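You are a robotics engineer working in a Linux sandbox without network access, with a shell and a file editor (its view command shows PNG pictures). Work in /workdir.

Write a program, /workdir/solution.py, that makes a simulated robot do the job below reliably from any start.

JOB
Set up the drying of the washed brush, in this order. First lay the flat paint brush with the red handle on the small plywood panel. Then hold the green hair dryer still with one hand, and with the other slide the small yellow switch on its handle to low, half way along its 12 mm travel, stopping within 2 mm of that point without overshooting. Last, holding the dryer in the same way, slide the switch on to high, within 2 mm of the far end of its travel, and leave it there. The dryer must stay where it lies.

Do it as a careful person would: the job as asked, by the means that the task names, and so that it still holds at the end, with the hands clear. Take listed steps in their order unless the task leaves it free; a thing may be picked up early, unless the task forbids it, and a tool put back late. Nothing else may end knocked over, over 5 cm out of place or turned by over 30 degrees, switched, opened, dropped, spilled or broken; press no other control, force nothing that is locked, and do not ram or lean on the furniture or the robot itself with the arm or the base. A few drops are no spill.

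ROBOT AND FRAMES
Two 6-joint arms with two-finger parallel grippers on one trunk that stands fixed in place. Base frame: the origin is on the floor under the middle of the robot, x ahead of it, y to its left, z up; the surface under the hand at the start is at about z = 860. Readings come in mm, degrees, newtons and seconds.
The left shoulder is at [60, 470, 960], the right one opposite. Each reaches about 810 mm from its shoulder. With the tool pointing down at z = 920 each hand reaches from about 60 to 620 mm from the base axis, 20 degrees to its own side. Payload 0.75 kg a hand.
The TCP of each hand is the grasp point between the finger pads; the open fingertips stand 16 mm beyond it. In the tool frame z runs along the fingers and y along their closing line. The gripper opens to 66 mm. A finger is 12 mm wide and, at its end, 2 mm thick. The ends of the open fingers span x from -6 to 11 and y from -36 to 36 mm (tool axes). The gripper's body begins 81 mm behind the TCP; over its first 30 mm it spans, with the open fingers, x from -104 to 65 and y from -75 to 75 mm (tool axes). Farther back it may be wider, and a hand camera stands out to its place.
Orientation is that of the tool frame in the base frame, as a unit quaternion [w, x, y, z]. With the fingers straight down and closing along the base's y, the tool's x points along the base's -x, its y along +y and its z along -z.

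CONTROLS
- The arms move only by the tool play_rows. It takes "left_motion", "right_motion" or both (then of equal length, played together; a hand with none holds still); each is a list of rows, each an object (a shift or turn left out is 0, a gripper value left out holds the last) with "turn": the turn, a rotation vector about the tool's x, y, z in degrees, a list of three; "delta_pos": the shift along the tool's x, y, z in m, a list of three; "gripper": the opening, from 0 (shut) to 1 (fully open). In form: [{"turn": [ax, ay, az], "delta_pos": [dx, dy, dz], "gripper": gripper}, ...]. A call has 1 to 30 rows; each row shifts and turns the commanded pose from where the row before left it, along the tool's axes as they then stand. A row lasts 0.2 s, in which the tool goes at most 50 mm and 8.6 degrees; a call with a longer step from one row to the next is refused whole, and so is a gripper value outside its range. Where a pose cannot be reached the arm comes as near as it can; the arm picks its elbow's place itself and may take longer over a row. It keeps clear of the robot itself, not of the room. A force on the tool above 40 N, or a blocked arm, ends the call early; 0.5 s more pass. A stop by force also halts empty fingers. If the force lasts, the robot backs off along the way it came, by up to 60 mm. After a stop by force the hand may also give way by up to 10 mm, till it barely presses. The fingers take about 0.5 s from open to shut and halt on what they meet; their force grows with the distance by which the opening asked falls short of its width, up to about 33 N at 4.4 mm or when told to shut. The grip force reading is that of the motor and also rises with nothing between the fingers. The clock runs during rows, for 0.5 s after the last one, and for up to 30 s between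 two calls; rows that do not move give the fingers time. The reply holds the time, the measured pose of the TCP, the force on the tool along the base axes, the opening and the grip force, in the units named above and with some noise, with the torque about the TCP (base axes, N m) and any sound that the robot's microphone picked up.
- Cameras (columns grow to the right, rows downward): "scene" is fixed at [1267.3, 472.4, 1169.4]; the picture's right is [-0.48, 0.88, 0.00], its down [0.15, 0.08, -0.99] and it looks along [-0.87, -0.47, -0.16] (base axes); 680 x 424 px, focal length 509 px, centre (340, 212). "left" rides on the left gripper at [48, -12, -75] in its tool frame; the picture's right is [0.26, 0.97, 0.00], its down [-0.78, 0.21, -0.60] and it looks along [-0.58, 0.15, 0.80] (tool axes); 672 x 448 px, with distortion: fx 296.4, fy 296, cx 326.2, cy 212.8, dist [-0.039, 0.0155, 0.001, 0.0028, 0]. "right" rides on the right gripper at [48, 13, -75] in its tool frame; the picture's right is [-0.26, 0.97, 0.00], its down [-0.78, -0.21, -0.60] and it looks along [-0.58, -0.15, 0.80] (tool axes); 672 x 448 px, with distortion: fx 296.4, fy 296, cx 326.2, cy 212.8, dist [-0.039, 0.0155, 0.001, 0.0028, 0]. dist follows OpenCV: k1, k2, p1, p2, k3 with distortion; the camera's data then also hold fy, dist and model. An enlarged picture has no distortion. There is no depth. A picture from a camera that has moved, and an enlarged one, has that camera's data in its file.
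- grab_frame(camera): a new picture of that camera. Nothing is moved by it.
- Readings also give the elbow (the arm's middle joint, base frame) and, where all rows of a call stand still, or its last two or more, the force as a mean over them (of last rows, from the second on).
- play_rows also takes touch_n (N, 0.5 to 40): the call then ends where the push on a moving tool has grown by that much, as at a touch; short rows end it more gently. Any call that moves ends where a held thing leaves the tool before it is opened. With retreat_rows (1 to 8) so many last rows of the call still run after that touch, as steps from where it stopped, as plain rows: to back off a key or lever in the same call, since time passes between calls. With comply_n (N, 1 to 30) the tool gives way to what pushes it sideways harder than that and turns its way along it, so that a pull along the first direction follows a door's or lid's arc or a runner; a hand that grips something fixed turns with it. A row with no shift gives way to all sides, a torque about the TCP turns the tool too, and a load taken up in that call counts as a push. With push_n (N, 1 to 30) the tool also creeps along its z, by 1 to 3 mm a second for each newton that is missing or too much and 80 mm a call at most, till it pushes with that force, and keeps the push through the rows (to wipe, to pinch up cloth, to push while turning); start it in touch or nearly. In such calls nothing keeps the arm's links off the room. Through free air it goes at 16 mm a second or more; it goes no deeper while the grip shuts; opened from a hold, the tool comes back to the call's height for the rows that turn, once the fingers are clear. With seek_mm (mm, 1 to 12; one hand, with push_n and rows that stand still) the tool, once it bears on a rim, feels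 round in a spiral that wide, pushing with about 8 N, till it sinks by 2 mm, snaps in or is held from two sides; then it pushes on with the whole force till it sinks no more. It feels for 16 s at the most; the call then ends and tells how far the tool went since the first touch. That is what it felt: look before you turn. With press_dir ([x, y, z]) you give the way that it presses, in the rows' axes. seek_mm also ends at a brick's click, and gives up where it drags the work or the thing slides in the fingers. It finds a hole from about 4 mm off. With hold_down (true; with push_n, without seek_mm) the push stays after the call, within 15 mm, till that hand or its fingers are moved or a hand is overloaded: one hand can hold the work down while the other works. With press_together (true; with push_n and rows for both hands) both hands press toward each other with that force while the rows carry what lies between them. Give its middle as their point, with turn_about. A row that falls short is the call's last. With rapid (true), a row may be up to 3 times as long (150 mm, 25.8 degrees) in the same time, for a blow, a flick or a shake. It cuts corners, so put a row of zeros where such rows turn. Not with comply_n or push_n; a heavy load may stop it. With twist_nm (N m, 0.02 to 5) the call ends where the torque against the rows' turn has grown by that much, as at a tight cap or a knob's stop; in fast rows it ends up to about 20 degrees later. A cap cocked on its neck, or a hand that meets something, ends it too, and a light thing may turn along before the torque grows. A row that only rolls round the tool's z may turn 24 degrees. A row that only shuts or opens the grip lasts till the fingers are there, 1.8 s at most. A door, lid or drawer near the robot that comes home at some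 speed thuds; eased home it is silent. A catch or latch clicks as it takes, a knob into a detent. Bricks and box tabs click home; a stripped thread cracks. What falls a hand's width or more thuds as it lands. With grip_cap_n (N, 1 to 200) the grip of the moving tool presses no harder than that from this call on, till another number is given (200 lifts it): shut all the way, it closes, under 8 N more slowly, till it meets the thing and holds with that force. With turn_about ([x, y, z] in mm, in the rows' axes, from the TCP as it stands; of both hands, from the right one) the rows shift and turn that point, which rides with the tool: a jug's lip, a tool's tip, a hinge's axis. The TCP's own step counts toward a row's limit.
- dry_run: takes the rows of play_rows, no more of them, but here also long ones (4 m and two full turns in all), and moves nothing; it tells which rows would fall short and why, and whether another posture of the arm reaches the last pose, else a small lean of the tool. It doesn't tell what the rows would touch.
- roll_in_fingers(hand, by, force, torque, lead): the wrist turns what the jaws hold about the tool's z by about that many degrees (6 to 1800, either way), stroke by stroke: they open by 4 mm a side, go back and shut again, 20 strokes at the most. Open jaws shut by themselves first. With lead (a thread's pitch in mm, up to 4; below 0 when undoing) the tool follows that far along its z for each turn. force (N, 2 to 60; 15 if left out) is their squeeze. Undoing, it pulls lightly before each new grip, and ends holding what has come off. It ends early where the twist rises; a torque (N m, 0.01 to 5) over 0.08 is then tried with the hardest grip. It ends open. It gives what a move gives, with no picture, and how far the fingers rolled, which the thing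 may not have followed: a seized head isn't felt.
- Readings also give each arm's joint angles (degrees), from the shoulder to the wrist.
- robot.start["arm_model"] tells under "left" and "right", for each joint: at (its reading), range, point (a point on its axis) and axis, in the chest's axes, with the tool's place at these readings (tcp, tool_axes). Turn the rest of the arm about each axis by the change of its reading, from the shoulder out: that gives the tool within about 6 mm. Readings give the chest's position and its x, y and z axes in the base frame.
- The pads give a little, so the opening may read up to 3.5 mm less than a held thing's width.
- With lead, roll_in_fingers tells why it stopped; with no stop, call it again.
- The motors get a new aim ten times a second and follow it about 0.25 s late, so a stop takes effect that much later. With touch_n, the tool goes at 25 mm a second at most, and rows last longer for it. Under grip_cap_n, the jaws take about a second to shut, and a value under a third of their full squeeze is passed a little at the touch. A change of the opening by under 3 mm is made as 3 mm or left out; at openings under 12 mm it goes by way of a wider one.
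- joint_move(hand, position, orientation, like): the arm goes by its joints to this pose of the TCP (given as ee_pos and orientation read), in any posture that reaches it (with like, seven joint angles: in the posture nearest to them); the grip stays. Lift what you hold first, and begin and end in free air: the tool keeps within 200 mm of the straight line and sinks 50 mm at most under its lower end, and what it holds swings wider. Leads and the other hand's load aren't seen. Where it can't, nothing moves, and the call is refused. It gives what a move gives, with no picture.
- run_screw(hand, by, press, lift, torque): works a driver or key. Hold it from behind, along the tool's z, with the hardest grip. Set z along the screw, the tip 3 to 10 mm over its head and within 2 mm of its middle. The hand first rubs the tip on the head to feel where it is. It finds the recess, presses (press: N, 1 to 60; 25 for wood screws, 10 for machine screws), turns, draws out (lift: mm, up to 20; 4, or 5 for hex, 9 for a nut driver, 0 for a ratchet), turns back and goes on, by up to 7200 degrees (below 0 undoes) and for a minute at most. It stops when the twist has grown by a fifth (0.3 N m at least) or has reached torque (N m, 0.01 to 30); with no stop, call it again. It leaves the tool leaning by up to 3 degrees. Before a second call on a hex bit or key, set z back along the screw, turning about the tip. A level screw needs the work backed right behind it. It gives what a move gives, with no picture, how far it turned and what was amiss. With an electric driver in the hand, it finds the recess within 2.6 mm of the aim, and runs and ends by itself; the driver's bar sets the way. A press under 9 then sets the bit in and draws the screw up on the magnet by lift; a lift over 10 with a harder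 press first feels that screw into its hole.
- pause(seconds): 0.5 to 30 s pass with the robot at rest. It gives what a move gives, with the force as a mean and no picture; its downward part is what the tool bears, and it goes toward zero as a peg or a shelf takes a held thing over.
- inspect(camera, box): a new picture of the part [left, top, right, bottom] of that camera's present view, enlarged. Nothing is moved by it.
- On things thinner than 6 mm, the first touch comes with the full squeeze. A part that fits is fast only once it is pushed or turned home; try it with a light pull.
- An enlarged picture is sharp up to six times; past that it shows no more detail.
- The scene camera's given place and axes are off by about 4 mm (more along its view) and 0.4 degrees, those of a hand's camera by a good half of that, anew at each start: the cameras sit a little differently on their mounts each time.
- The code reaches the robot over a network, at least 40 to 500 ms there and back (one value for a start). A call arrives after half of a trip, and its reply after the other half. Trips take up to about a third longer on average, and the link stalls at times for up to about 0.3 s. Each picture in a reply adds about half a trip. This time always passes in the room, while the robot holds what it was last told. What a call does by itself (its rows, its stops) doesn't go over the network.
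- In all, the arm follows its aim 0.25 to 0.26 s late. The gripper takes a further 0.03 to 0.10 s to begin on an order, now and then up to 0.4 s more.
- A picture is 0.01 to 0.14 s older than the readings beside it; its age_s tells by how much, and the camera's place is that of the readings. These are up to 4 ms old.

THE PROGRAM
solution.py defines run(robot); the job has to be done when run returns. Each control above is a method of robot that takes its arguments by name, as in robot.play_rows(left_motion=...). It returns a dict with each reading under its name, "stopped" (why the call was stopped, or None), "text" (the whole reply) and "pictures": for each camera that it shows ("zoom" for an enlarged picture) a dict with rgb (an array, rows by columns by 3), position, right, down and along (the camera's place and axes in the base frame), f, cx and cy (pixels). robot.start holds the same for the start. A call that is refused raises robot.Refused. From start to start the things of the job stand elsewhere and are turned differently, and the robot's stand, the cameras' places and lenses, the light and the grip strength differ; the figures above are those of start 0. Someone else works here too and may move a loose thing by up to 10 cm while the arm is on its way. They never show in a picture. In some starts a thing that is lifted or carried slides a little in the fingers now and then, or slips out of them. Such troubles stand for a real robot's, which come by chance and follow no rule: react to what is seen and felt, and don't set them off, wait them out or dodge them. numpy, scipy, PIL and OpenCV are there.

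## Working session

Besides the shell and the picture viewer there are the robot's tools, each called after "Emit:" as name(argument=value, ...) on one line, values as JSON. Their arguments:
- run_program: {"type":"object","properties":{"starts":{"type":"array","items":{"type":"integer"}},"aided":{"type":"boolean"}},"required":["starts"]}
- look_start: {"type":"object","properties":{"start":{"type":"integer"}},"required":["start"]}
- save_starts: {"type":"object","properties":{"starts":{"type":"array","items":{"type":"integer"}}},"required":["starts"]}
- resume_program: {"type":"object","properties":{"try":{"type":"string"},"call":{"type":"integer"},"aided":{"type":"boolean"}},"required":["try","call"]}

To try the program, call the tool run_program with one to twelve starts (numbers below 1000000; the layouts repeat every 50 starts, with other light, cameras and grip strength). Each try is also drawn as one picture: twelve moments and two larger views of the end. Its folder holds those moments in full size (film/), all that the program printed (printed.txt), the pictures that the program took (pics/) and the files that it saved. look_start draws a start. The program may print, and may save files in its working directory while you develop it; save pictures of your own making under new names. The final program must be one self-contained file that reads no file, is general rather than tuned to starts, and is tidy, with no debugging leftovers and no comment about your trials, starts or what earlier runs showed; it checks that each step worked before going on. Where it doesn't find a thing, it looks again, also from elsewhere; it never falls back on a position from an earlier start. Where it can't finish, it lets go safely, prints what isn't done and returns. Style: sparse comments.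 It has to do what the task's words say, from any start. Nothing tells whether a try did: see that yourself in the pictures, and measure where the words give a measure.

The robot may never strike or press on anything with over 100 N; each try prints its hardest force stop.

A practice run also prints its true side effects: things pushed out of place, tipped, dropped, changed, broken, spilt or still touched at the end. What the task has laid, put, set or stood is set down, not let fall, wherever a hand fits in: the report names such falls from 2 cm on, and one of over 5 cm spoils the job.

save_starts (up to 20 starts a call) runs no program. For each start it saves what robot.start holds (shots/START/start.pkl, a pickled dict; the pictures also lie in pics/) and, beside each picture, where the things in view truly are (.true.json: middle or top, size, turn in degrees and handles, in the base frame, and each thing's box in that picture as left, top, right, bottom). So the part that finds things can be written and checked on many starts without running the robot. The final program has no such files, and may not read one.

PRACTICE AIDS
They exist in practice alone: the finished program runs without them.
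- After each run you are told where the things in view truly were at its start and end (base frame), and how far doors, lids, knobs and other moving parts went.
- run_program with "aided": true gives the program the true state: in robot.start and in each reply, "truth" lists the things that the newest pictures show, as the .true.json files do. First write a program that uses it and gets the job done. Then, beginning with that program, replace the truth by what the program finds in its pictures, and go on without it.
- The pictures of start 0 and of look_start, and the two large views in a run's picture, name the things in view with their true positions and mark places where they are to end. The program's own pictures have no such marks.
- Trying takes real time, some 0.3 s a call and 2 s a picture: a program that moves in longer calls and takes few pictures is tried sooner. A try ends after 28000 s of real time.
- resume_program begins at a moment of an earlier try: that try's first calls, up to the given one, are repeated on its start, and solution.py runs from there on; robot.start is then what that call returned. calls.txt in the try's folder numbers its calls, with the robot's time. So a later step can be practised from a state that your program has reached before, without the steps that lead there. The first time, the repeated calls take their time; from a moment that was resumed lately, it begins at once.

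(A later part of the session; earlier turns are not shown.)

Emit:
run_program(starts=[600,601,602,603,604,605,606,607,608,609,610,611], aided=true)

```text
start 600: the program ran to its end; ended at 214 s after 151 calls; force stops 0; side effects: none; picture: runs/055_start600/film.png
truly, at the start (base frame, mm): paint brush middle [552.0, -397.0, 868.0], turned -136.0 degrees; plywood painting panel middle [406.0, 245.0, 869.0], turned 85.0 degrees; hair dryer middle [401.0, -119.0, 891.0], turned -140.0 degrees; hair dryer switch middle [358.0, -134.0, 910.0], slid to -0.0 (shut 0.0, open 12.0)
truly, at the end (base frame, mm): paint brush middle [414.0, 231.0, 886.0], turned -97.0 degrees; plywood painting panel middle [412.0, 244.0, 869.0], turned 84.0 degrees; hair dryer middle [402.0, -119.0, 891.0], turned -141.0 degrees; hair dryer switch middle [367.0, -143.0, 912.0], slid to 12.0 (shut 0.0, open 12.0); hair dryer impeller middle [400.0, -206.0, 900.0], turned to 327901.0 degrees (shut 0.0, open 360.0)
truly, parts that move: hair dryer switch slides from 0 (shut) to 12 (open) mm: -0 at the start, -0 to 12 on the way, 12 at the end; spray nozzle slides from 0 (shut) to 3 (open) mm: -0 at the start, -0 to -0 on the way, -0 at the end; hair dryer impeller turns from 0 (shut) to 360 (open) degrees: 327901 at the start, 327901 to 327901 on the way, 327901 at the end
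x36/65 | right ferrule | left handle | laid c79 | hold left 38/40 | (4.6) | (5.0) | s=4.9/5.0 | c126 The switch rests at 4.9 mm. | s=11.9/12.0 | c141 The switch rests at 11.8 mm. | c151 Done: the brush lies on the panel and the dryer runs on high.

start 601: the program ran to its end; ended at 263 s after 193 calls; force stops 0; side effects: none; picture: runs/055_start601/film.png
truly, at the start (base frame, mm): paint brush middle [519.0, -402.0, 868.0], turned -50.0 degrees; plywood painting panel middle [455.0, 216.0, 869.0], turned -165.0 degrees; hair dryer middle [549.0, -189.0, 892.0], turned -90.0 degrees; hair dryer switch middle [534.0, -231.0, 911.0], slid to -0.0 (shut 0.0, open 12.0); spray can cap middle [685.0, 450.0, 1034.0], turned -80.0 degrees; spray nozzle middle [647.0, 622.0, 1008.0], slid to -0.0 (shut 0.0, open 3.0); black spray can middle [685.0, 450.0, 943.0], turned -80.0 degrees; webbing spray can middle [647.0, 622.0, 929.0], turned -53.0 degrees; grey painted glass shard middle [471.0, 806.0, 865.0], turned -90.0 degrees; spray can cap middle [820.0, 415.0, 1034.0], turned -105.0 degrees; white painted glass shard middle [528.0, 805.0, 865.0], turned -90.0 degrees
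truly, at the end (base frame, mm): paint brush middle [450.0, 208.0, 886.0], turned -165.0 degrees; plywood painting panel middle [455.0, 215.0, 869.0], turned -165.0 degrees; hair dryer middle [550.0, -186.0, 891.0], turned -94.0 degrees; hair dryer switch middle [544.0, -228.0, 912.0], slid to 12.0 (shut 0.0, open 12.0); spray can cap middle [685.0, 450.0, 1034.0], turned -80.0 degrees; black spray can middle [685.0, 450.0, 943.0], turned -80.0 degrees; webbing spray can middle [647.0, 622.0, 929.0], turned -53.0 degrees; hair dryer impeller middle [612.0, -247.0, 900.0], turned to 319404.2 degrees (shut 0.0, open 360.0)
truly, parts that move: hair dryer switch slides from 0 (shut) to 12 (open) mm: -0 at the start, -0 to 12 on the way, 12 at the end; spray nozzle slides from 0 (shut) to 3 (open) mm: -0 at the start, -0 to -0 on the way, -0 at the end; hair dryer impeller turns from 0 (shut) to 360 (open) degrees: 319404 at the start, 319404 to 319404 on the way, 319404 at the end
x-76/50 | right handle | left ferrule | laid c87 | hold left 0/0 | (4.7) | (4.9) | s=5.2/5.1 | c167 The switch rests at 5.2 mm. | s=12.0/12.0 | c185 The switch rests at 12.1 mm. | c187    [short stopped] 187 right 5 row 2 (the arm is stretched; short by 5.0 mm and 0.0 degrees) | c193 Done: the brush lies on the panel and the dryer runs on high.

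start 602: the program ran to its end; ended at 280 s after 219 calls; force stops 0; side effects: none; picture: runs/055_start602/film.png
truly, at the start (base frame, mm): paint brush middle [502.0, -392.0, 868.0], turned -6.0 degrees; plywood painting panel middle [477.0, 322.0, 869.0], turned -26.0 degrees; hair dryer middle [437.0, -105.0, 888.0], turned -60.0 degrees; hair dryer switch middle [443.0, -147.0, 913.0], slid to -0.0 (shut 0.0, open 12.0)
truly, at the end (base frame, mm): paint brush middle [474.0, 329.0, 886.0], turned 144.0 degrees; plywood painting panel middle [477.0, 322.0, 869.0], turned -26.0 degrees; hair dryer middle [439.0, -107.0, 888.0], turned -60.0 degrees; hair dryer switch middle [455.0, -142.0, 915.0], slid to 12.0 (shut 0.0, open 12.0); spray can cap middle [685.0, 500.0, 1034.0], turned -80.0 degrees; black spray can middle [685.0, 500.0, 943.0], turned -80.0 degrees; webbing spray can middle [647.0, 672.0, 929.0], turned -53.0 degrees
truly, parts that move: hair dryer switch slides from 0 (shut) to 12 (open) mm: -0 at the start, -0 to 12 on the way, 12 at the end; hair dryer impeller turns from 0 (shut) to 360 (open) degrees: -0.3 at the start, -0.3 to -0.3 on the way, -0.3 at the end
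g3 | g1 | x-30/30 | slid | g38 | g35 | x-76/50 | right handle | left ferrule | laid c132 | hold left 54/56 | (4.2) | (5.0) | s=5.1/5.0 | c192 The switch rests at 5.1 mm. | s=12.1/12.0 | c210 The switch rests at 12.1 mm. | c219 Done: the brush lies on the panel and the dryer runs on high.

start 603: the program ran to its end; ended at 281 s after 202 calls; force stops 0; side effects: none; picture: runs/055_start603/film.png
truly, at the start (base frame, mm): paint brush middle [499.0, -448.0, 868.0], turned -24.0 degrees; plywood painting panel middle [427.0, 259.0, 869.0], turned 122.0 degrees; hair dryer middle [427.0, -207.0, 890.0], turned -34.0 degrees; hair dryer switch middle [451.0, -241.0, 915.0], slid to -0.0 (shut 0.0, open 12.0); spray can cap middle [635.0, 450.0, 1034.0], turned -80.0 degrees; spray nozzle middle [597.0, 622.0, 1008.0], slid to -0.0 (shut 0.0, open 3.0); black spray can middle [635.0, 450.0, 943.0], turned -80.0 degrees; webbing spray can middle [597.0, 622.0, 929.0], turned -53.0 degrees; grey painted glass shard middle [421.0, 806.0, 865.0], turned -90.0 degrees
truly, at the end (base frame, mm): paint brush middle [422.0, 255.0, 886.0], turned 122.0 degrees; plywood painting panel middle [429.0, 260.0, 869.0], turned 122.0 degrees; hair dryer middle [431.0, -204.0, 889.0], turned -34.0 degrees; hair dryer switch middle [461.0, -228.0, 916.0], slid to 12.0 (shut 0.0, open 12.0); spray can cap middle [635.0, 450.0, 1034.0], turned -80.0 degrees; spray nozzle middle [597.0, 622.0, 1008.0], slid to -0.0 (shut 0.0, open 3.0); black spray can middle [635.0, 450.0, 943.0], turned -80.0 degrees; webbing spray can middle [597.0, 622.0, 929.0], turned -53.0 degrees; spray can cap middle [770.0, 415.0, 1034.0], turned -105.0 degrees
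truly, parts that move: hair dryer switch slides from 0 (shut) to 12 (open) mm: -0 at the start, -0 to 12 on the way, 12 at the end; spray nozzle slides from 0 (shut) to 3 (open) mm: -0 at the start, -0 to -0 on the way, -0 at the end; hair dryer impeller turns from 0 (shut) to 360 (open) degrees: -1.2 at the start, -1.2 to -1.2 on the way, -1.2 at the end
g-0 | g2 | g-8 | x36/66 | slid | g37 | x-76/50 | right handle | left ferrule | laid c116 | hold left 54/55 | (4.9) | s=5.1/5.1 | c173 The switch rests at 5.1 mm. | s=12.0/12.0 | c191 The switch rests at 11.9 mm. | c202 Done: the brush lies on the panel and the dryer runs on high.

start 604: the program ran to its end; ended at 303 s after 201 calls; force stops 0; side effects: none; picture: runs/055_start604/film.png
truly, at the start (base frame, mm): paint brush middle [561.0, -303.0, 868.0], turned -126.0 degrees; plywood painting panel middle [435.0, 290.0, 869.0], turned 161.0 degrees; hair dryer middle [441.0, -46.0, 888.0], turned -118.0 degrees; hair dryer switch middle [409.0, -72.0, 913.0], slid to -0.0 (shut 0.0, open 12.0); hair dryer impeller middle [474.0, -124.0, 905.0], turned to -1.7 degrees (shut 0.0, open 360.0)
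truly, at the end (base frame, mm): paint brush middle [437.0, 298.0, 886.0], turned -16.0 degrees; plywood painting panel middle [435.0, 290.0, 869.0], turned 161.0 degrees; hair dryer middle [442.0, -45.0, 888.0], turned -118.0 degrees; hair dryer switch middle [420.0, -77.0, 915.0], slid to 12.0 (shut 0.0, open 12.0); black spray can middle [635.0, 550.0, 943.0], turned -80.0 degrees; webbing spray can middle [597.0, 722.0, 929.0], turned -53.0 degrees; hair dryer impeller middle [474.0, -123.0, 906.0], turned to 348131.8 degrees (shut 0.0, open 360.0)
truly, parts that move: hair dryer switch slides from 0 (shut) to 12 (open) mm: -0 at the start, -0 to 12 on the way, 12 at the end; hair dryer impeller turns from 0 (shut) to 360 (open) degrees: -1.7 at the start, -1.7 to 348132 on the way, 348132 at the end
g-11 | g-11 | x26/66 | slid | g18 | g16 | x-76/50 | right handle | left ferrule | laid c114 | hold right 38/42 | (4.0) | (6.3) | s=6.2/6.2 | c177 The switch rests at 6.2 mm. | s=11.9/12.0 | c192 The switch rests at 11.8 mm. | c201 Done: the brush lies on the panel and the dryer runs on high.

start 605: the program ran to its end; ended at 279 s after 163 calls; force stops 0; side effects: none; picture: runs/055_start605/film.png
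truly, at the start (base frame, mm): paint brush middle [483.0, -467.0, 868.0], turned 138.0 degrees; plywood painting panel middle [464.0, 196.0, 869.0], turned -80.0 degrees; hair dryer middle [564.0, -240.0, 891.0], turned 91.0 degrees; spray can cap middle [635.0, 450.0, 1034.0], turned -80.0 degrees; hair dryer impeller middle [497.0, -186.0, 900.0], turned to -1.5 degrees (shut 0.0, open 360.0); spray nozzle middle [597.0, 622.0, 1008.0], slid to -0.0 (shut 0.0, open 3.0); black spray can middle [635.0, 450.0, 943.0], turned -80.0 degrees; webbing spray can middle [597.0, 622.0, 929.0], turned -53.0 degrees; spray can cap middle [770.0, 415.0, 1034.0], turned -105.0 degrees; grey painted glass shard middle [421.0, 806.0, 865.0], turned -90.0 degrees; white spray can middle [770.0, 415.0, 943.0], turned -105.0 degrees; white painted glass shard middle [478.0, 805.0, 865.0], turned -90.0 degrees; shard tray middle [450.0, 850.0, 877.0], turned -90.0 degrees
truly, at the end (base frame, mm): paint brush middle [465.0, 205.0, 886.0], turned 103.0 degrees; plywood painting panel middle [464.0, 196.0, 869.0], turned -80.0 degrees; hair dryer middle [560.0, -244.0, 891.0], turned 90.0 degrees; hair dryer switch middle [563.0, -202.0, 912.0], slid to 12.0 (shut 0.0, open 12.0); spray can cap middle [635.0, 450.0, 1034.0], turned -80.0 degrees; black spray can middle [635.0, 450.0, 943.0], turned -80.0 degrees; hair dryer impeller middle [494.0, -188.0, 900.0], turned to 409043.9 degrees (shut 0.0, open 360.0)
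truly, parts that move: hair dryer impeller turns from 0 (shut) to 360 (open) degrees: -1.5 at the start, -1.5 to 409044 on the way, 409044 at the end; spray nozzle slides from 0 (shut) to 3 (open) mm: -0 at the start, -0 to -0 on the way, -0 at the end; hair dryer switch slides from 0 (shut) to 12 (open) mm: -0 at the start, -0 to 12 on the way, 12 at the end
x-76/50 | right handle | left ferrule | laid c81 | hold left 0/0 | (5.8) | s=5.8/5.7 | c137 The switch rests at 5.8 mm. | s=12.1/12.0 | c154 The switch rests at 12.1 mm. | c163 Done: the brush lies on the panel and the dryer runs on high.

start 606: the program ran to its end; ended at 289 s after 186 calls; force stops 0; side effects: none; picture: runs/055_start606/film.png
truly, at the start (base frame, mm): paint brush middle [487.0, -420.0, 868.0], turned -50.0 degrees; plywood painting panel middle [473.0, 315.0, 869.0], turned -146.0 degrees; hair dryer middle [554.0, -86.0, 891.0], turned 90.0 degrees; hair dryer switch middle [570.0, -44.0, 911.0], slid to -0.0 (shut 0.0, open 12.0); hair dryer impeller middle [489.0, -29.0, 900.0], turned to -1.6 degrees (shut 0.0, open 360.0)
truly, at the end (base frame, mm): paint brush middle [473.0, 316.0, 886.0], turned -145.0 degrees; plywood painting panel middle [473.0, 315.0, 869.0], turned -146.0 degrees; hair dryer middle [555.0, -83.0, 891.0], turned 90.0 degrees; hair dryer switch middle [559.0, -41.0, 912.0], slid to 12.0 (shut 0.0, open 12.0); spray can cap middle [685.0, 550.0, 1034.0], turned -80.0 degrees
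truly, parts that move: hair dryer switch slides from 0 (shut) to 12 (open) mm: -0 at the start, -0 to 12 on the way, 12 at the end; hair dryer impeller turns from 0 (shut) to 360 (open) degrees: -1.6 at the start, -1.6 to 319404 on the way, 319404 at the end
x-76/50 | right handle | left ferrule | laid c81 | hold right 54/57 | (4.7) | (4.8) | (5.0) | s=4.5/4.5 | (5.3) | s=5.4/5.3 | c159 The switch rests at 5.4 mm. | s=12.2/12.0 | c177 The switch rests at 12.0 mm. | c186 Done: the brush lies on the panel and the dryer runs on high.

start 607: the program ran to its end; ended at 271 s after 201 calls; force stops 0; side effects: none; picture: runs/055_start607/film.png
truly, at the start (base frame, mm): paint brush middle [454.0, -329.0, 868.0], turned 47.0 degrees; plywood painting panel middle [409.0, 250.0, 869.0], turned -118.0 degrees; hair dryer middle [444.0, -83.0, 888.0], turned -19.0 degrees; hair dryer switch middle [475.0, -110.0, 914.0], slid to -0.0 (shut 0.0, open 12.0); hair dryer impeller middle [516.0, -38.0, 906.0], turned to -0.5 degrees (shut 0.0, open 360.0)
truly, at the end (base frame, mm): paint brush middle [410.0, 265.0, 886.0], turned 65.0 degrees; plywood painting panel middle [407.0, 251.0, 869.0], turned -118.0 degrees; hair dryer middle [446.0, -82.0, 888.0], turned -18.0 degrees; hair dryer switch middle [482.0, -97.0, 915.0], slid to 12.0 (shut 0.0, open 12.0)
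truly, parts that move: hair dryer switch slides from 0 (shut) to 12 (open) mm: -0 at the start, -0 to 12 on the way, 12 at the end; hair dryer impeller turns from 0 (shut) to 360 (open) degrees: -0.5 at the start, -0.5 to 312997 on the way, 312997 at the end; spray nozzle slides from 0 (shut) to 3 (open) mm: -0 at the start, -0 to -0 on the way, -0 at the end
g-25 | x-76/50 | slid | x-76/50 | right handle | left ferrule | laid c123 | hold left 54/56 | (4.8) | (5.9) | s=6.0/6.0 | c174 The switch rests at 6.0 mm. | s=12.0/12.0 | c192 The switch rests at 11.6 mm. | c201 Done: the brush lies on the panel and the dryer runs on high.

start 608: the program ran to its end; ended at 297 s after 183 calls; force stops 0; side effects: none; picture: runs/055_start608/film.png
truly, at the start (base frame, mm): paint brush middle [434.0, -343.0, 868.0], turned -157.0 degrees; plywood painting panel middle [463.0, 327.0, 869.0], turned 106.0 degrees; hair dryer middle [499.0, -23.0, 888.0], turned -22.0 degrees; hair dryer switch middle [529.0, -52.0, 914.0], slid to -0.0 (shut 0.0, open 12.0); hair dryer impeller middle [573.0, 18.0, 906.0], turned to -0.3 degrees (shut 0.0, open 360.0)
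truly, at the end (base frame, mm): paint brush middle [468.0, 339.0, 886.0], turned 110.0 degrees; plywood painting panel middle [464.0, 327.0, 869.0], turned 106.0 degrees; hair dryer middle [498.0, -25.0, 888.0], turned -22.0 degrees; hair dryer switch middle [532.0, -43.0, 915.0], slid to 12.0 (shut 0.0, open 12.0)
truly, parts that move: hair dryer switch slides from 0 (shut) to 12 (open) mm: -0 at the start, -0 to 12 on the way, 12 at the end; hair dryer impeller turns from 0 (shut) to 360 (open) degrees: -0.3 at the start, -0.3 to 305581 on the way, 305581 at the end
g38 | x-76/50 | right handle | left ferrule | laid c80 | hold left 54/57 | (3.8) | (5.7) | s=5.8/5.7 | c159 The switch rests at 5.8 mm. | s=12.1/12.0 | c174 The switch rests at 12.1 mm. | c183 Done: the brush lies on the panel and the dryer runs on high.

start 609: the program ran to its end; ended at 278 s after 226 calls; force stops 0; side effects: none; picture: runs/055_start609/film.png
truly, at the start (base frame, mm): paint brush middle [482.0, -402.0, 868.0], turned 95.0 degrees; plywood painting panel middle [478.0, 160.0, 869.0], turned -30.0 degrees; hair dryer middle [517.0, -128.0, 888.0], turned -109.0 degrees; hair dryer switch middle [490.0, -159.0, 913.0], slid to -0.0 (shut 0.0, open 12.0)
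truly, at the end (base frame, mm): paint brush middle [475.0, 155.0, 886.0], turned 124.0 degrees; plywood painting panel middle [478.0, 160.0, 869.0], turned -30.0 degrees; hair dryer middle [517.0, -130.0, 888.0], turned -109.0 degrees; hair dryer switch middle [501.0, -165.0, 915.0], slid to 12.0 (shut 0.0, open 12.0)
truly, parts that move: hair dryer switch slides from 0 (shut) to 12 (open) mm: -0 at the start, -0 to 12 on the way, 12 at the end; hair dryer impeller turns from 0 (shut) to 360 (open) degrees: -0.8 at the start, -0.8 to -0.8 on the way, -0.8 at the end
g-24 | x-76/50 | slid | g24 | x-76/50 | right handle | left ferrule | laid c124 | hold left 38/40 | (3.6) | (2.7) | s=0.5/0.0 | (5.5) | s=5.6/5.5 | c201 The switch rests at 5.6 mm. | s=11.9/12.0 | c216 The switch rests at 11.9 mm. | c226 Done: the brush lies on the panel and the dryer runs on high.

start 610: the program ran to its end; ended at 263 s after 162 calls; force stops 0; side effects: none; picture: runs/055_start610/film.png
truly, at the start (base frame, mm): paint brush middle [451.0, -420.0, 868.0], turned 34.0 degrees; plywood painting panel middle [491.0, 277.0, 869.0], turned 103.0 degrees; hair dryer middle [560.0, -58.0, 891.0], turned -3.0 degrees; hair dryer switch middle [601.0, -75.0, 911.0], slid to -0.0 (shut 0.0, open 12.0); hair dryer impeller middle [619.0, 5.0, 900.0], turned to -1.4 degrees (shut 0.0, open 360.0)
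truly, at the end (base frame, mm): paint brush middle [493.0, 260.0, 886.0], turned 113.0 degrees; plywood painting panel middle [491.0, 277.0, 869.0], turned 103.0 degrees; hair dryer middle [560.0, -60.0, 891.0], turned -3.0 degrees; hair dryer switch middle [601.0, -66.0, 913.0], slid to 12.0 (shut 0.0, open 12.0)
truly, parts that move: hair dryer switch slides from 0 (shut) to 12 (open) mm: -0 at the start, -0 to 12 on the way, 12 at the end; hair dryer impeller turns from 0 (shut) to 360 (open) degrees: -1.4 at the start, -1.5 to 293340 on the way, 293340 at the end
x-76/50 | right handle | left ferrule | laid c79 | hold left 54/57 | (4.1) | (6.4) | s=6.5/6.3 | c138 The switch rests at 6.5 mm. | s=12.1/12.0 | c153 The switch rests at 11.9 mm. | c162 Done: the brush lies on the panel and the dryer runs on high.

start 611: the program ran to its end; ended at 220 s after 152 calls; force stops 0; side effects: none; picture: runs/055_start611/film.png
truly, at the start (base frame, mm): paint brush middle [423.0, -364.0, 868.0], turned -139.0 degrees; plywood painting panel middle [439.0, 342.0, 869.0], turned 104.0 degrees; hair dryer middle [479.0, 1.0, 891.0], turned 31.0 degrees; hair dryer switch middle [522.0, 10.0, 911.0], slid to -0.0 (shut 0.0, open 12.0); hair dryer impeller middle [492.0, 87.0, 900.0], turned to -1.6 degrees (shut 0.0, open 360.0)
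truly, at the end (base frame, mm): paint brush middle [447.0, 342.0, 886.0], turned 103.0 degrees; plywood painting panel middle [439.0, 342.0, 869.0], turned 105.0 degrees; hair dryer middle [479.0, 2.0, 891.0], turned 31.0 degrees; hair dryer switch middle [516.0, 21.0, 912.0], slid to 12.0 (shut 0.0, open 12.0)
truly, parts that move: hair dryer switch slides from 0 (shut) to 12 (open) mm: -0 at the start, -0 to 12 on the way, 12 at the end; hair dryer impeller turns from 0 (shut) to 360 (open) degrees: -1.6 at the start, -1.6 to 256980 on the way, 256980 at the end
x-76/50 | right handle | left ferrule | laid c83 | hold left 54/56 | (5.6) | s=5.4/5.6 | c128 The switch rests at 5.4 mm. | s=11.6/12.0 | c142 The switch rests at 11.9 mm. | c152 Done: the brush lies on the panel and the dryer runs on high.
```

Emit:
run_program(starts=[612,613,614,615,616,617,618,619,620,621,622,623], aided=true)

```text
start 612: the program ran to its end; ended at 328 s after 205 calls; force stops 0; side effects: none; picture: runs/056_start612/film.png
truly, at the start (base frame, mm): paint brush middle [538.0, -350.0, 868.0], turned 24.0 degrees; plywood painting panel middle [404.0, 219.0, 869.0], turned -12.0 degrees; hair dryer middle [508.0, -135.0, 891.0], turned 170.0 degrees; hair dryer switch middle [470.0, -112.0, 910.0], slid to -0.0 (shut 0.0, open 12.0)
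truly, at the end (base frame, mm): paint brush middle [411.0, 239.0, 886.0], turned -6.0 degrees; plywood painting panel middle [404.0, 219.0, 869.0], turned -12.0 degrees; hair dryer middle [507.0, -135.0, 891.0], turned 170.0 degrees; hair dryer switch middle [466.0, -124.0, 912.0], slid to 12.0 (shut 0.0, open 12.0); spray can cap middle [635.0, 450.0, 1034.0], turned -80.0 degrees; spray nozzle middle [597.0, 622.0, 1008.0], slid to -0.0 (shut 0.0, open 3.0); black spray can middle [635.0, 450.0, 943.0], turned -80.0 degrees; webbing spray can middle [597.0, 622.0, 929.0], turned -53.0 degrees
truly, parts that move: hair dryer switch slides from 0 (shut) to 12 (open) mm: -0 at the start, -0 to 12 on the way, 12 at the end; hair dryer impeller turns from 0 (shut) to 360 (open) degrees: -1.8 at the start, -1.8 to -1.8 on the way, -1.8 at the end; spray nozzle slides from 0 (shut) to 3 (open) mm: -0 at the start, -0 to -0 on the way, -0 at the end
x-76/50 | right handle | left ferrule | laid c80 | hold right 54/56 | (3.7) | (3.5) | s=0.1/0.0 | (4.1) | (5.0) | s=5.1/5.0 | c178 The switch rests at 5.1 mm. | s=12.1/12.0 | c196 The switch rests at 12.1 mm. | c205 Done: the brush lies on the panel and the dryer runs on high.

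start 613: the program ran to its end; ended at 293 s after 149 calls; force stops 0; side effects: none; picture: runs/056_start613/film.png
truly, at the start (base frame, mm): paint brush middle [465.0, -385.0, 868.0], turned -102.0 degrees; plywood painting panel middle [404.0, 270.0, 869.0], turned -60.0 degrees; hair dryer middle [448.0, -93.0, 891.0], turned -141.0 degrees; hair dryer switch middle [406.0, -108.0, 910.0], slid to -0.0 (shut 0.0, open 12.0)
truly, at the end (base frame, mm): paint brush middle [408.0, 277.0, 886.0], turned -60.0 degrees; plywood painting panel middle [409.0, 273.0, 869.0], turned -61.0 degrees; hair dryer middle [450.0, -96.0, 891.0], turned -141.0 degrees; hair dryer switch middle [415.0, -119.0, 912.0], slid to 12.0 (shut 0.0, open 12.0); black spray can middle [635.0, 450.0, 943.0], turned -80.0 degrees; hair dryer impeller middle [448.0, -182.0, 900.0], turned to 429565.2 degrees (shut 0.0, open 360.0)
truly, parts that move: hair dryer switch slides from 0 (shut) to 12 (open) mm: -0 at the start, -0 to 12 on the way, 12 at the end; hair dryer impeller turns from 0 (shut) to 360 (open) degrees: 429565 at the start, 429565 to 429565 on the way, 429565 at the end
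x36/66 | right ferrule | left handle | laid c81 | hold left 38/40 | (5.8) | s=5.8/5.8 | c125 The switch rests at 5.8 mm. | s=12.0/12.0 | c139 The switch rests at 11.9 mm. | c149 Done: the brush lies on the panel and the dryer runs on high.

start 614: the program ran to its end; ended at 282 s after 190 calls; force stops 0; side effects: none; picture: runs/056_start614/film.png
truly, at the start (base frame, mm): paint brush middle [511.0, -387.0, 868.0], turned -109.0 degrees; plywood painting panel middle [452.0, 176.0, 869.0], turned 174.0 degrees; hair dryer middle [408.0, -69.0, 891.0], turned -115.0 degrees; hair dryer switch middle [377.0, -101.0, 910.0], slid to -0.0 (shut 0.0, open 12.0)
truly, at the end (base frame, mm): paint brush middle [447.0, 182.0, 886.0], turned 176.0 degrees; plywood painting panel middle [452.0, 177.0, 869.0], turned 174.0 degrees; hair dryer middle [409.0, -68.0, 891.0], turned -116.0 degrees; hair dryer switch middle [387.0, -104.0, 912.0], slid to 12.0 (shut 0.0, open 12.0)
truly, parts that move: hair dryer switch slides from 0 (shut) to 12 (open) mm: -0 at the start, -0 to 12 on the way, 12 at the end
g-1 | g-3 | g-4 | x-76/50 | slid | g24 | g24 | x-76/49 | right handle | left ferrule | laid c111 | hold left 54/56 | (4.9) | (5.0) | s=4.6/4.7 | c163 The switch rests at 4.6 mm. | s=11.8/12.0 | c181 The switch rests at 11.9 mm. | c190 Done: the brush lies on the panel and the dryer runs on high.

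start 615: the program ran to its end; ended at 247 s after 185 calls; force stops 0; side effects: none; picture: runs/056_start615/film.png
truly, at the start (base frame, mm): paint brush middle [544.0, -341.0, 868.0], turned -135.0 degrees; plywood painting panel middle [485.0, 374.0, 869.0], turned -93.0 degrees; hair dryer middle [480.0, -99.0, 891.0], turned 58.0 degrees; hair dryer switch middle [516.0, -71.0, 911.0], slid to -0.0 (shut 0.0, open 12.0)
truly, at the end (base frame, mm): paint brush middle [481.0, 370.0, 886.0], turned 84.0 degrees; plywood painting panel middle [480.0, 375.0, 869.0], turned -94.0 degrees; hair dryer middle [479.0, -99.0, 891.0], turned 57.0 degrees; hair dryer switch middle [505.0, -66.0, 912.0], slid to 12.0 (shut 0.0, open 12.0)
truly, parts that move: hair dryer switch slides from 0 (shut) to 12 (open) mm: -0 at the start, -0 to 12 on the way, 12 at the end
x36/66 | right ferrule | c41    [stopped] 41 stopped in row 6 (right hand): the held thing left the tool; the commanded pose is now the | c41 Brush: the right arm was stopped: stopped in row 6 (right hand): the held thing left the tool; the commanded pose is now the measured one. | x36/66 | right ferrule | left handle | laid c110 | hold left 54/56 | (5.5) | s=5.4/5.5 | c164 The switch rests at 5.4 mm. | s=11.9/12.0 | c176 The switch rests at 11.7 mm. | c185 Done: the brush lies on the panel and the dryer runs on high.

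start 616: the program ran to its end; ended at 233 s after 149 calls; force stops 0; side effects: none; picture: runs/056_start616/film.png
truly, at the start (base frame, mm): paint brush middle [442.0, -493.0, 868.0], turned 108.0 degrees; plywood painting panel middle [448.0, 185.0, 869.0], turned -63.0 degrees; hair dryer middle [419.0, -140.0, 891.0], turned -48.0 degrees; hair dryer switch middle [436.0, -182.0, 910.0], slid to -0.0 (shut 0.0, open 12.0); spray can cap middle [635.0, 450.0, 1034.0], turned -80.0 degrees; spray nozzle middle [597.0, 622.0, 1008.0], slid to -0.0 (shut 0.0, open 3.0); black spray can middle [635.0, 450.0, 943.0], turned -80.0 degrees; webbing spray can middle [597.0, 622.0, 929.0], turned -53.0 degrees; hair dryer impeller middle [506.0, -138.0, 900.0], turned to -0.4 degrees (shut 0.0, open 360.0); spray can cap middle [770.0, 415.0, 1034.0], turned -105.0 degrees; grey painted glass shard middle [421.0, 806.0, 865.0], turned -90.0 degrees; white spray can middle [770.0, 415.0, 943.0], turned -105.0 degrees; white painted glass shard middle [478.0, 805.0, 865.0], turned -90.0 degrees; shard tray middle [450.0, 850.0, 877.0], turned -90.0 degrees
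truly, at the end (base frame, mm): paint brush middle [438.0, 190.0, 886.0], turned 116.0 degrees; plywood painting panel middle [449.0, 185.0, 869.0], turned -63.0 degrees; hair dryer middle [422.0, -141.0, 891.0], turned -48.0 degrees; hair dryer switch middle [448.0, -175.0, 912.0], slid to 12.0 (shut 0.0, open 12.0); black spray can middle [635.0, 450.0, 943.0], turned -80.0 degrees; webbing spray can middle [597.0, 622.0, 929.0], turned -53.0 degrees; hair dryer impeller middle [509.0, -138.0, 900.0], turned to 335821.0 degrees (shut 0.0, open 360.0)
truly, parts that move: hair dryer switch slides from 0 (shut) to 12 (open) mm: -0 at the start, -0 to 12 on the way, 12 at the end; spray nozzle slides from 0 (shut) to 3 (open) mm: -0 at the start, -0 to -0 on the way, -0 at the end; hair dryer impeller turns from 0 (shut) to 360 (open) degrees: -0.4 at the start, -0.4 to 335821 on the way, 335821 at the end
g36 | x-76/50 | right handle | left ferrule | laid c75 | hold left 54/57 | (5.3) | s=5.4/5.3 | c122 The switch rests at 5.4 mm. | s=12.0/12.0 | c140 The switch rests at 12.0 mm. | c149 Done: the brush lies on the panel and the dryer runs on high.

start 617: the program ran to its end; ended at 266 s after 155 calls; force stops 0; side effects: none; picture: runs/056_start617/film.png
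truly, at the start (base frame, mm): paint brush middle [368.0, -408.0, 868.0], turned 118.0 degrees; plywood painting panel middle [402.0, 248.0, 869.0], turned 92.0 degrees; hair dryer middle [439.0, -33.0, 888.0], turned -33.0 degrees; hair dryer switch middle [462.0, -67.0, 914.0], slid to -0.0 (shut 0.0, open 12.0); hair dryer impeller middle [520.0, -8.0, 906.0], turned to -1.3 degrees (shut 0.0, open 360.0)
truly, at the end (base frame, mm): paint brush middle [409.0, 253.0, 886.0], turned 92.0 degrees; plywood painting panel middle [403.0, 248.0, 869.0], turned 92.0 degrees; hair dryer middle [439.0, -35.0, 888.0], turned -33.0 degrees; hair dryer switch middle [469.0, -59.0, 915.0], slid to 12.0 (shut 0.0, open 12.0); black spray can middle [635.0, 500.0, 943.0], turned -80.0 degrees; webbing spray can middle [597.0, 672.0, 929.0], turned -53.0 degrees
truly, parts that move: hair dryer switch slides from 0 (shut) to 12 (open) mm: -0 at the start, -0 to 12 on the way, 12 at the end; hair dryer impeller turns from 0 (shut) to 360 (open) degrees: -1.3 at the start, -1.3 to 296220 on the way, 296220 at the end
x-76/50 | right handle | left ferrule | laid c79 | hold left 54/55 | (4.4) | (6.3) | s=6.2/6.3 | c134 The switch rests at 6.2 mm. | s=11.9/12.0 | c146 The switch rests at 11.9 mm. | c155 Done: the brush lies on the panel and the dryer runs on high.

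start 618: the program ran to its end; ended at 322 s after 203 calls; force stops 0; side effects: none; picture: runs/056_start618/film.png
truly, at the start (base frame, mm): paint brush middle [454.0, -220.0, 868.0], turned 5.0 degrees; plywood painting panel middle [423.0, 321.0, 869.0], turned -178.0 degrees; hair dryer middle [433.0, 14.0, 888.0], turned -87.0 degrees; hair dryer switch middle [420.0, -25.0, 913.0], slid to -0.0 (shut 0.0, open 12.0)
truly, at the end (base frame, mm): paint brush middle [427.0, 319.0, 886.0], turned 4.0 degrees; plywood painting panel middle [423.0, 321.0, 869.0], turned -178.0 degrees; hair dryer middle [433.0, 13.0, 888.0], turned -87.0 degrees; hair dryer switch middle [431.0, -25.0, 915.0], slid to 12.0 (shut 0.0, open 12.0)
truly, parts that move: hair dryer switch slides from 0 (shut) to 12 (open) mm: -0 at the start, -0 to 12 on the way, 12 at the end; hair dryer impeller turns from 0 (shut) to 360 (open) degrees: -1.7 at the start, -1.7 to -1.7 on the way, -1.7 at the end
g-13 | g-13 | g-15 | x70/63 | slid | g33 | g35 | x-76/50 | right handle | left ferrule | laid c122 | hold left 54/57 | (4.0) | (5.2) | s=5.1/5.0 | c173 The switch rests at 5.1 mm. | s=12.0/12.0 | c194 The switch rests at 12.0 mm. | c203 Done: the brush lies on the panel and the dryer runs on high.

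start 619: the program ran to its end; ended at 270 s after 196 calls; force stops 0; side effects: none; picture: runs/056_start619/film.png
truly, at the start (base frame, mm): paint brush middle [516.0, -489.0, 868.0], turned 34.0 degrees; plywood painting panel middle [410.0, 216.0, 869.0], turned -57.0 degrees; hair dryer middle [399.0, -118.0, 891.0], turned -173.0 degrees; hair dryer switch middle [355.0, -108.0, 910.0], slid to -0.0 (shut 0.0, open 12.0)
truly, at the end (base frame, mm): paint brush middle [417.0, 219.0, 886.0], turned 125.0 degrees; plywood painting panel middle [410.0, 216.0, 869.0], turned -57.0 degrees; hair dryer middle [398.0, -120.0, 891.0], turned -173.0 degrees; hair dryer switch middle [356.0, -121.0, 912.0], slid to 12.0 (shut 0.0, open 12.0)
truly, parts that move: hair dryer switch slides from 0 (shut) to 12 (open) mm: -0 at the start, -0 to 12 on the way, 12 at the end
x-76/50 | right handle | c40    [stopped] 40 stopped in row 5 (right hand): the held thing left the tool; the commanded pose is now the | c40 Brush: the right arm was stopped: stopped in row 5 (right hand): the held thing left the tool; the commanded pose is now the measured one. | x-76/51 | right handle | left ferrule | laid c112 | hold right 54/53 | (4.2) | (4.2) | (5.0) | s=4.9/4.9 | c171 The switch rests at 4.9 mm. | s=11.7/12.0 | c186 The switch rests at 11.7 mm. | c196 Done: the brush lies on the panel and the dryer runs on high.

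start 620: the program ran to its end; ended at 226 s after 160 calls; force stops 0; side effects: none; picture: runs/056_start620/film.png
truly, at the start (base frame, mm): paint brush middle [526.0, -357.0, 868.0], turned 36.0 degrees; plywood painting panel middle [444.0, 305.0, 869.0], turned 45.0 degrees; hair dryer middle [508.0, -112.0, 891.0], turned 103.0 degrees; hair dryer switch middle [514.0, -68.0, 910.0], slid to -0.0 (shut 0.0, open 12.0)
truly, at the end (base frame, mm): paint brush middle [443.0, 298.0, 886.0], turned -136.0 degrees; plywood painting panel middle [443.0, 306.0, 869.0], turned 45.0 degrees; hair dryer middle [506.0, -111.0, 891.0], turned 102.0 degrees; hair dryer switch middle [501.0, -69.0, 912.0], slid to 12.0 (shut 0.0, open 12.0); spray can cap middle [635.0, 550.0, 1034.0], turned -80.0 degrees; black spray can middle [635.0, 550.0, 943.0], turned -80.0 degrees; spray can cap middle [770.0, 515.0, 1034.0], turned -105.0 degrees
truly, parts that move: hair dryer switch slides from 0 (shut) to 12 (open) mm: -0 at the start, -0 to 12 on the way, 12 at the end; hair dryer impeller turns from 0 (shut) to 360 (open) degrees: -1.3 at the start, -1.3 to -1.3 on the way, -1.3 at the end
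x-76/50 | right handle | left ferrule | laid c85 | hold right 54/56 | (4.6) | (5.5) | s=5.0/4.9 | c136 The switch rests at 5.0 mm. | s=12.1/12.0 | c151 The switch rests at 12.0 mm. | c160 Done: the brush lies on the panel and the dryer runs on high.

start 621: the program ran to its end; ended at 258 s after 183 calls; force stops 0; side effects: none; picture: runs/056_start621/film.png
truly, at the start (base frame, mm): paint brush middle [453.0, -377.0, 868.0], turned 151.0 degrees; plywood painting panel middle [442.0, 181.0, 869.0], turned 160.0 degrees; hair dryer middle [370.0, -118.0, 891.0], turned 10.0 degrees; hair dryer switch middle [414.0, -126.0, 910.0], slid to -0.0 (shut 0.0, open 12.0); hair dryer impeller middle [415.0, -44.0, 900.0], turned to -0.6 degrees (shut 0.0, open 360.0)
truly, at the end (base frame, mm): paint brush middle [439.0, 176.0, 886.0], turned 162.0 degrees; plywood painting panel middle [442.0, 181.0, 869.0], turned 160.0 degrees; hair dryer middle [370.0, -116.0, 891.0], turned 9.0 degrees; hair dryer switch middle [413.0, -113.0, 912.0], slid to 12.0 (shut 0.0, open 12.0); spray can cap middle [635.0, 550.0, 1034.0], turned -80.0 degrees; black spray can middle [635.0, 550.0, 943.0], turned -80.0 degrees
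truly, parts that move: hair dryer switch slides from 0 (shut) to 12 (open) mm: -0 at the start, -0 to 12 on the way, 12 at the end; hair dryer impeller turns from 0 (shut) to 360 (open) degrees: -0.6 at the start, -0.6 to 299677 on the way, 299677 at the end
x-76/50 | right handle | left ferrule | laid c92 | hold left 54/56 | (4.3) | (6.5) | s=6.6/6.5 | c156 The switch rests at 6.6 mm. | s=12.0/12.0 | c174 The switch rests at 12.0 mm. | c183 Done: the brush lies on the panel and the dryer runs on high.

start 622: the program ran to its end; ended at 227 s after 157 calls; force stops 0; side effects: none; picture: runs/056_start622/film.png
truly, at the start (base frame, mm): paint brush middle [432.0, -373.0, 868.0], turned -100.0 degrees; plywood painting panel middle [453.0, 275.0, 869.0], turned -107.0 degrees; hair dryer middle [469.0, -105.0, 888.0], turned -85.0 degrees
truly, at the end (base frame, mm): paint brush middle [456.0, 268.0, 886.0], turned 73.0 degrees; plywood painting panel middle [453.0, 275.0, 869.0], turned -107.0 degrees; hair dryer middle [472.0, -105.0, 888.0], turned -84.0 degrees; hair dryer switch middle [472.0, -143.0, 915.0], slid to 12.0 (shut 0.0, open 12.0); spray can cap middle [635.0, 550.0, 1034.0], turned -80.0 degrees; black spray can middle [635.0, 550.0, 943.0], turned -80.0 degrees; webbing spray can middle [597.0, 722.0, 929.0], turned -53.0 degrees; hair dryer impeller middle [543.0, -152.0, 905.0], turned to 340859.7 degrees (shut 0.0, open 360.0); spray can cap middle [770.0, 515.0, 1034.0], turned -105.0 degrees
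truly, parts that move: hair dryer switch slides from 0 (shut) to 12 (open) mm: -0 at the start, -0 to 12 on the way, 12 at the end; hair dryer impeller turns from 0 (shut) to 360 (open) degrees: -1.8 at the start, -1.8 to 340860 on the way, 340860 at the end; spray nozzle slides from 0 (shut) to 3 (open) mm: -0 at the start, -0 to -0 on the way, -0 at the end
g10 | g10 | x-76/50 | right handle | left ferrule | laid c78 | hold left 54/57 | (4.1) | (5.4) | s=5.7/5.4 | c130 The switch rests at 5.7 mm. | s=12.1/12.0 | c148 The switch rests at 12.0 mm. | c157 Done: the brush lies on the panel and the dryer runs on high.

start 623: the program ran to its end; ended at 240 s after 184 calls; force stops 0; side effects: none; picture: runs/056_start623/film.png
truly, at the start (base frame, mm): paint brush middle [537.0, -322.0, 868.0], turned 18.0 degrees; plywood painting panel middle [448.0, 279.0, 869.0], turned -20.0 degrees; hair dryer middle [448.0, -60.0, 891.0], turned 114.0 degrees; hair dryer switch middle [445.0, -15.0, 910.0], slid to -0.0 (shut 0.0, open 12.0)
truly, at the end (base frame, mm): paint brush middle [452.0, 287.0, 886.0], turned -40.0 degrees; plywood painting panel middle [445.0, 276.0, 869.0], turned -19.0 degrees; hair dryer middle [448.0, -60.0, 891.0], turned 113.0 degrees; hair dryer switch middle [435.0, -20.0, 912.0], slid to 12.0 (shut 0.0, open 12.0)
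truly, parts that move: hair dryer switch slides from 0 (shut) to 12 (open) mm: -0 at the start, -0 to 12 on the way, 12 at the end; hair dryer impeller turns from 0 (shut) to 360 (open) degrees: -1.6 at the start, -1.6 to -1.6 on the way, -1.6 at the end
x36/66 | right ferrule | left handle | laid c79 | hold right 54/56 | (4.4) | (5.9) | s=5.9/5.9 | c136 The switch rests at 5.9 mm. | s=7.9/8.0 | s=12.0/12.0 | c175 The switch rests at 12.0 mm. | c184 Done: the brush lies on the panel and the dryer runs on high.
```

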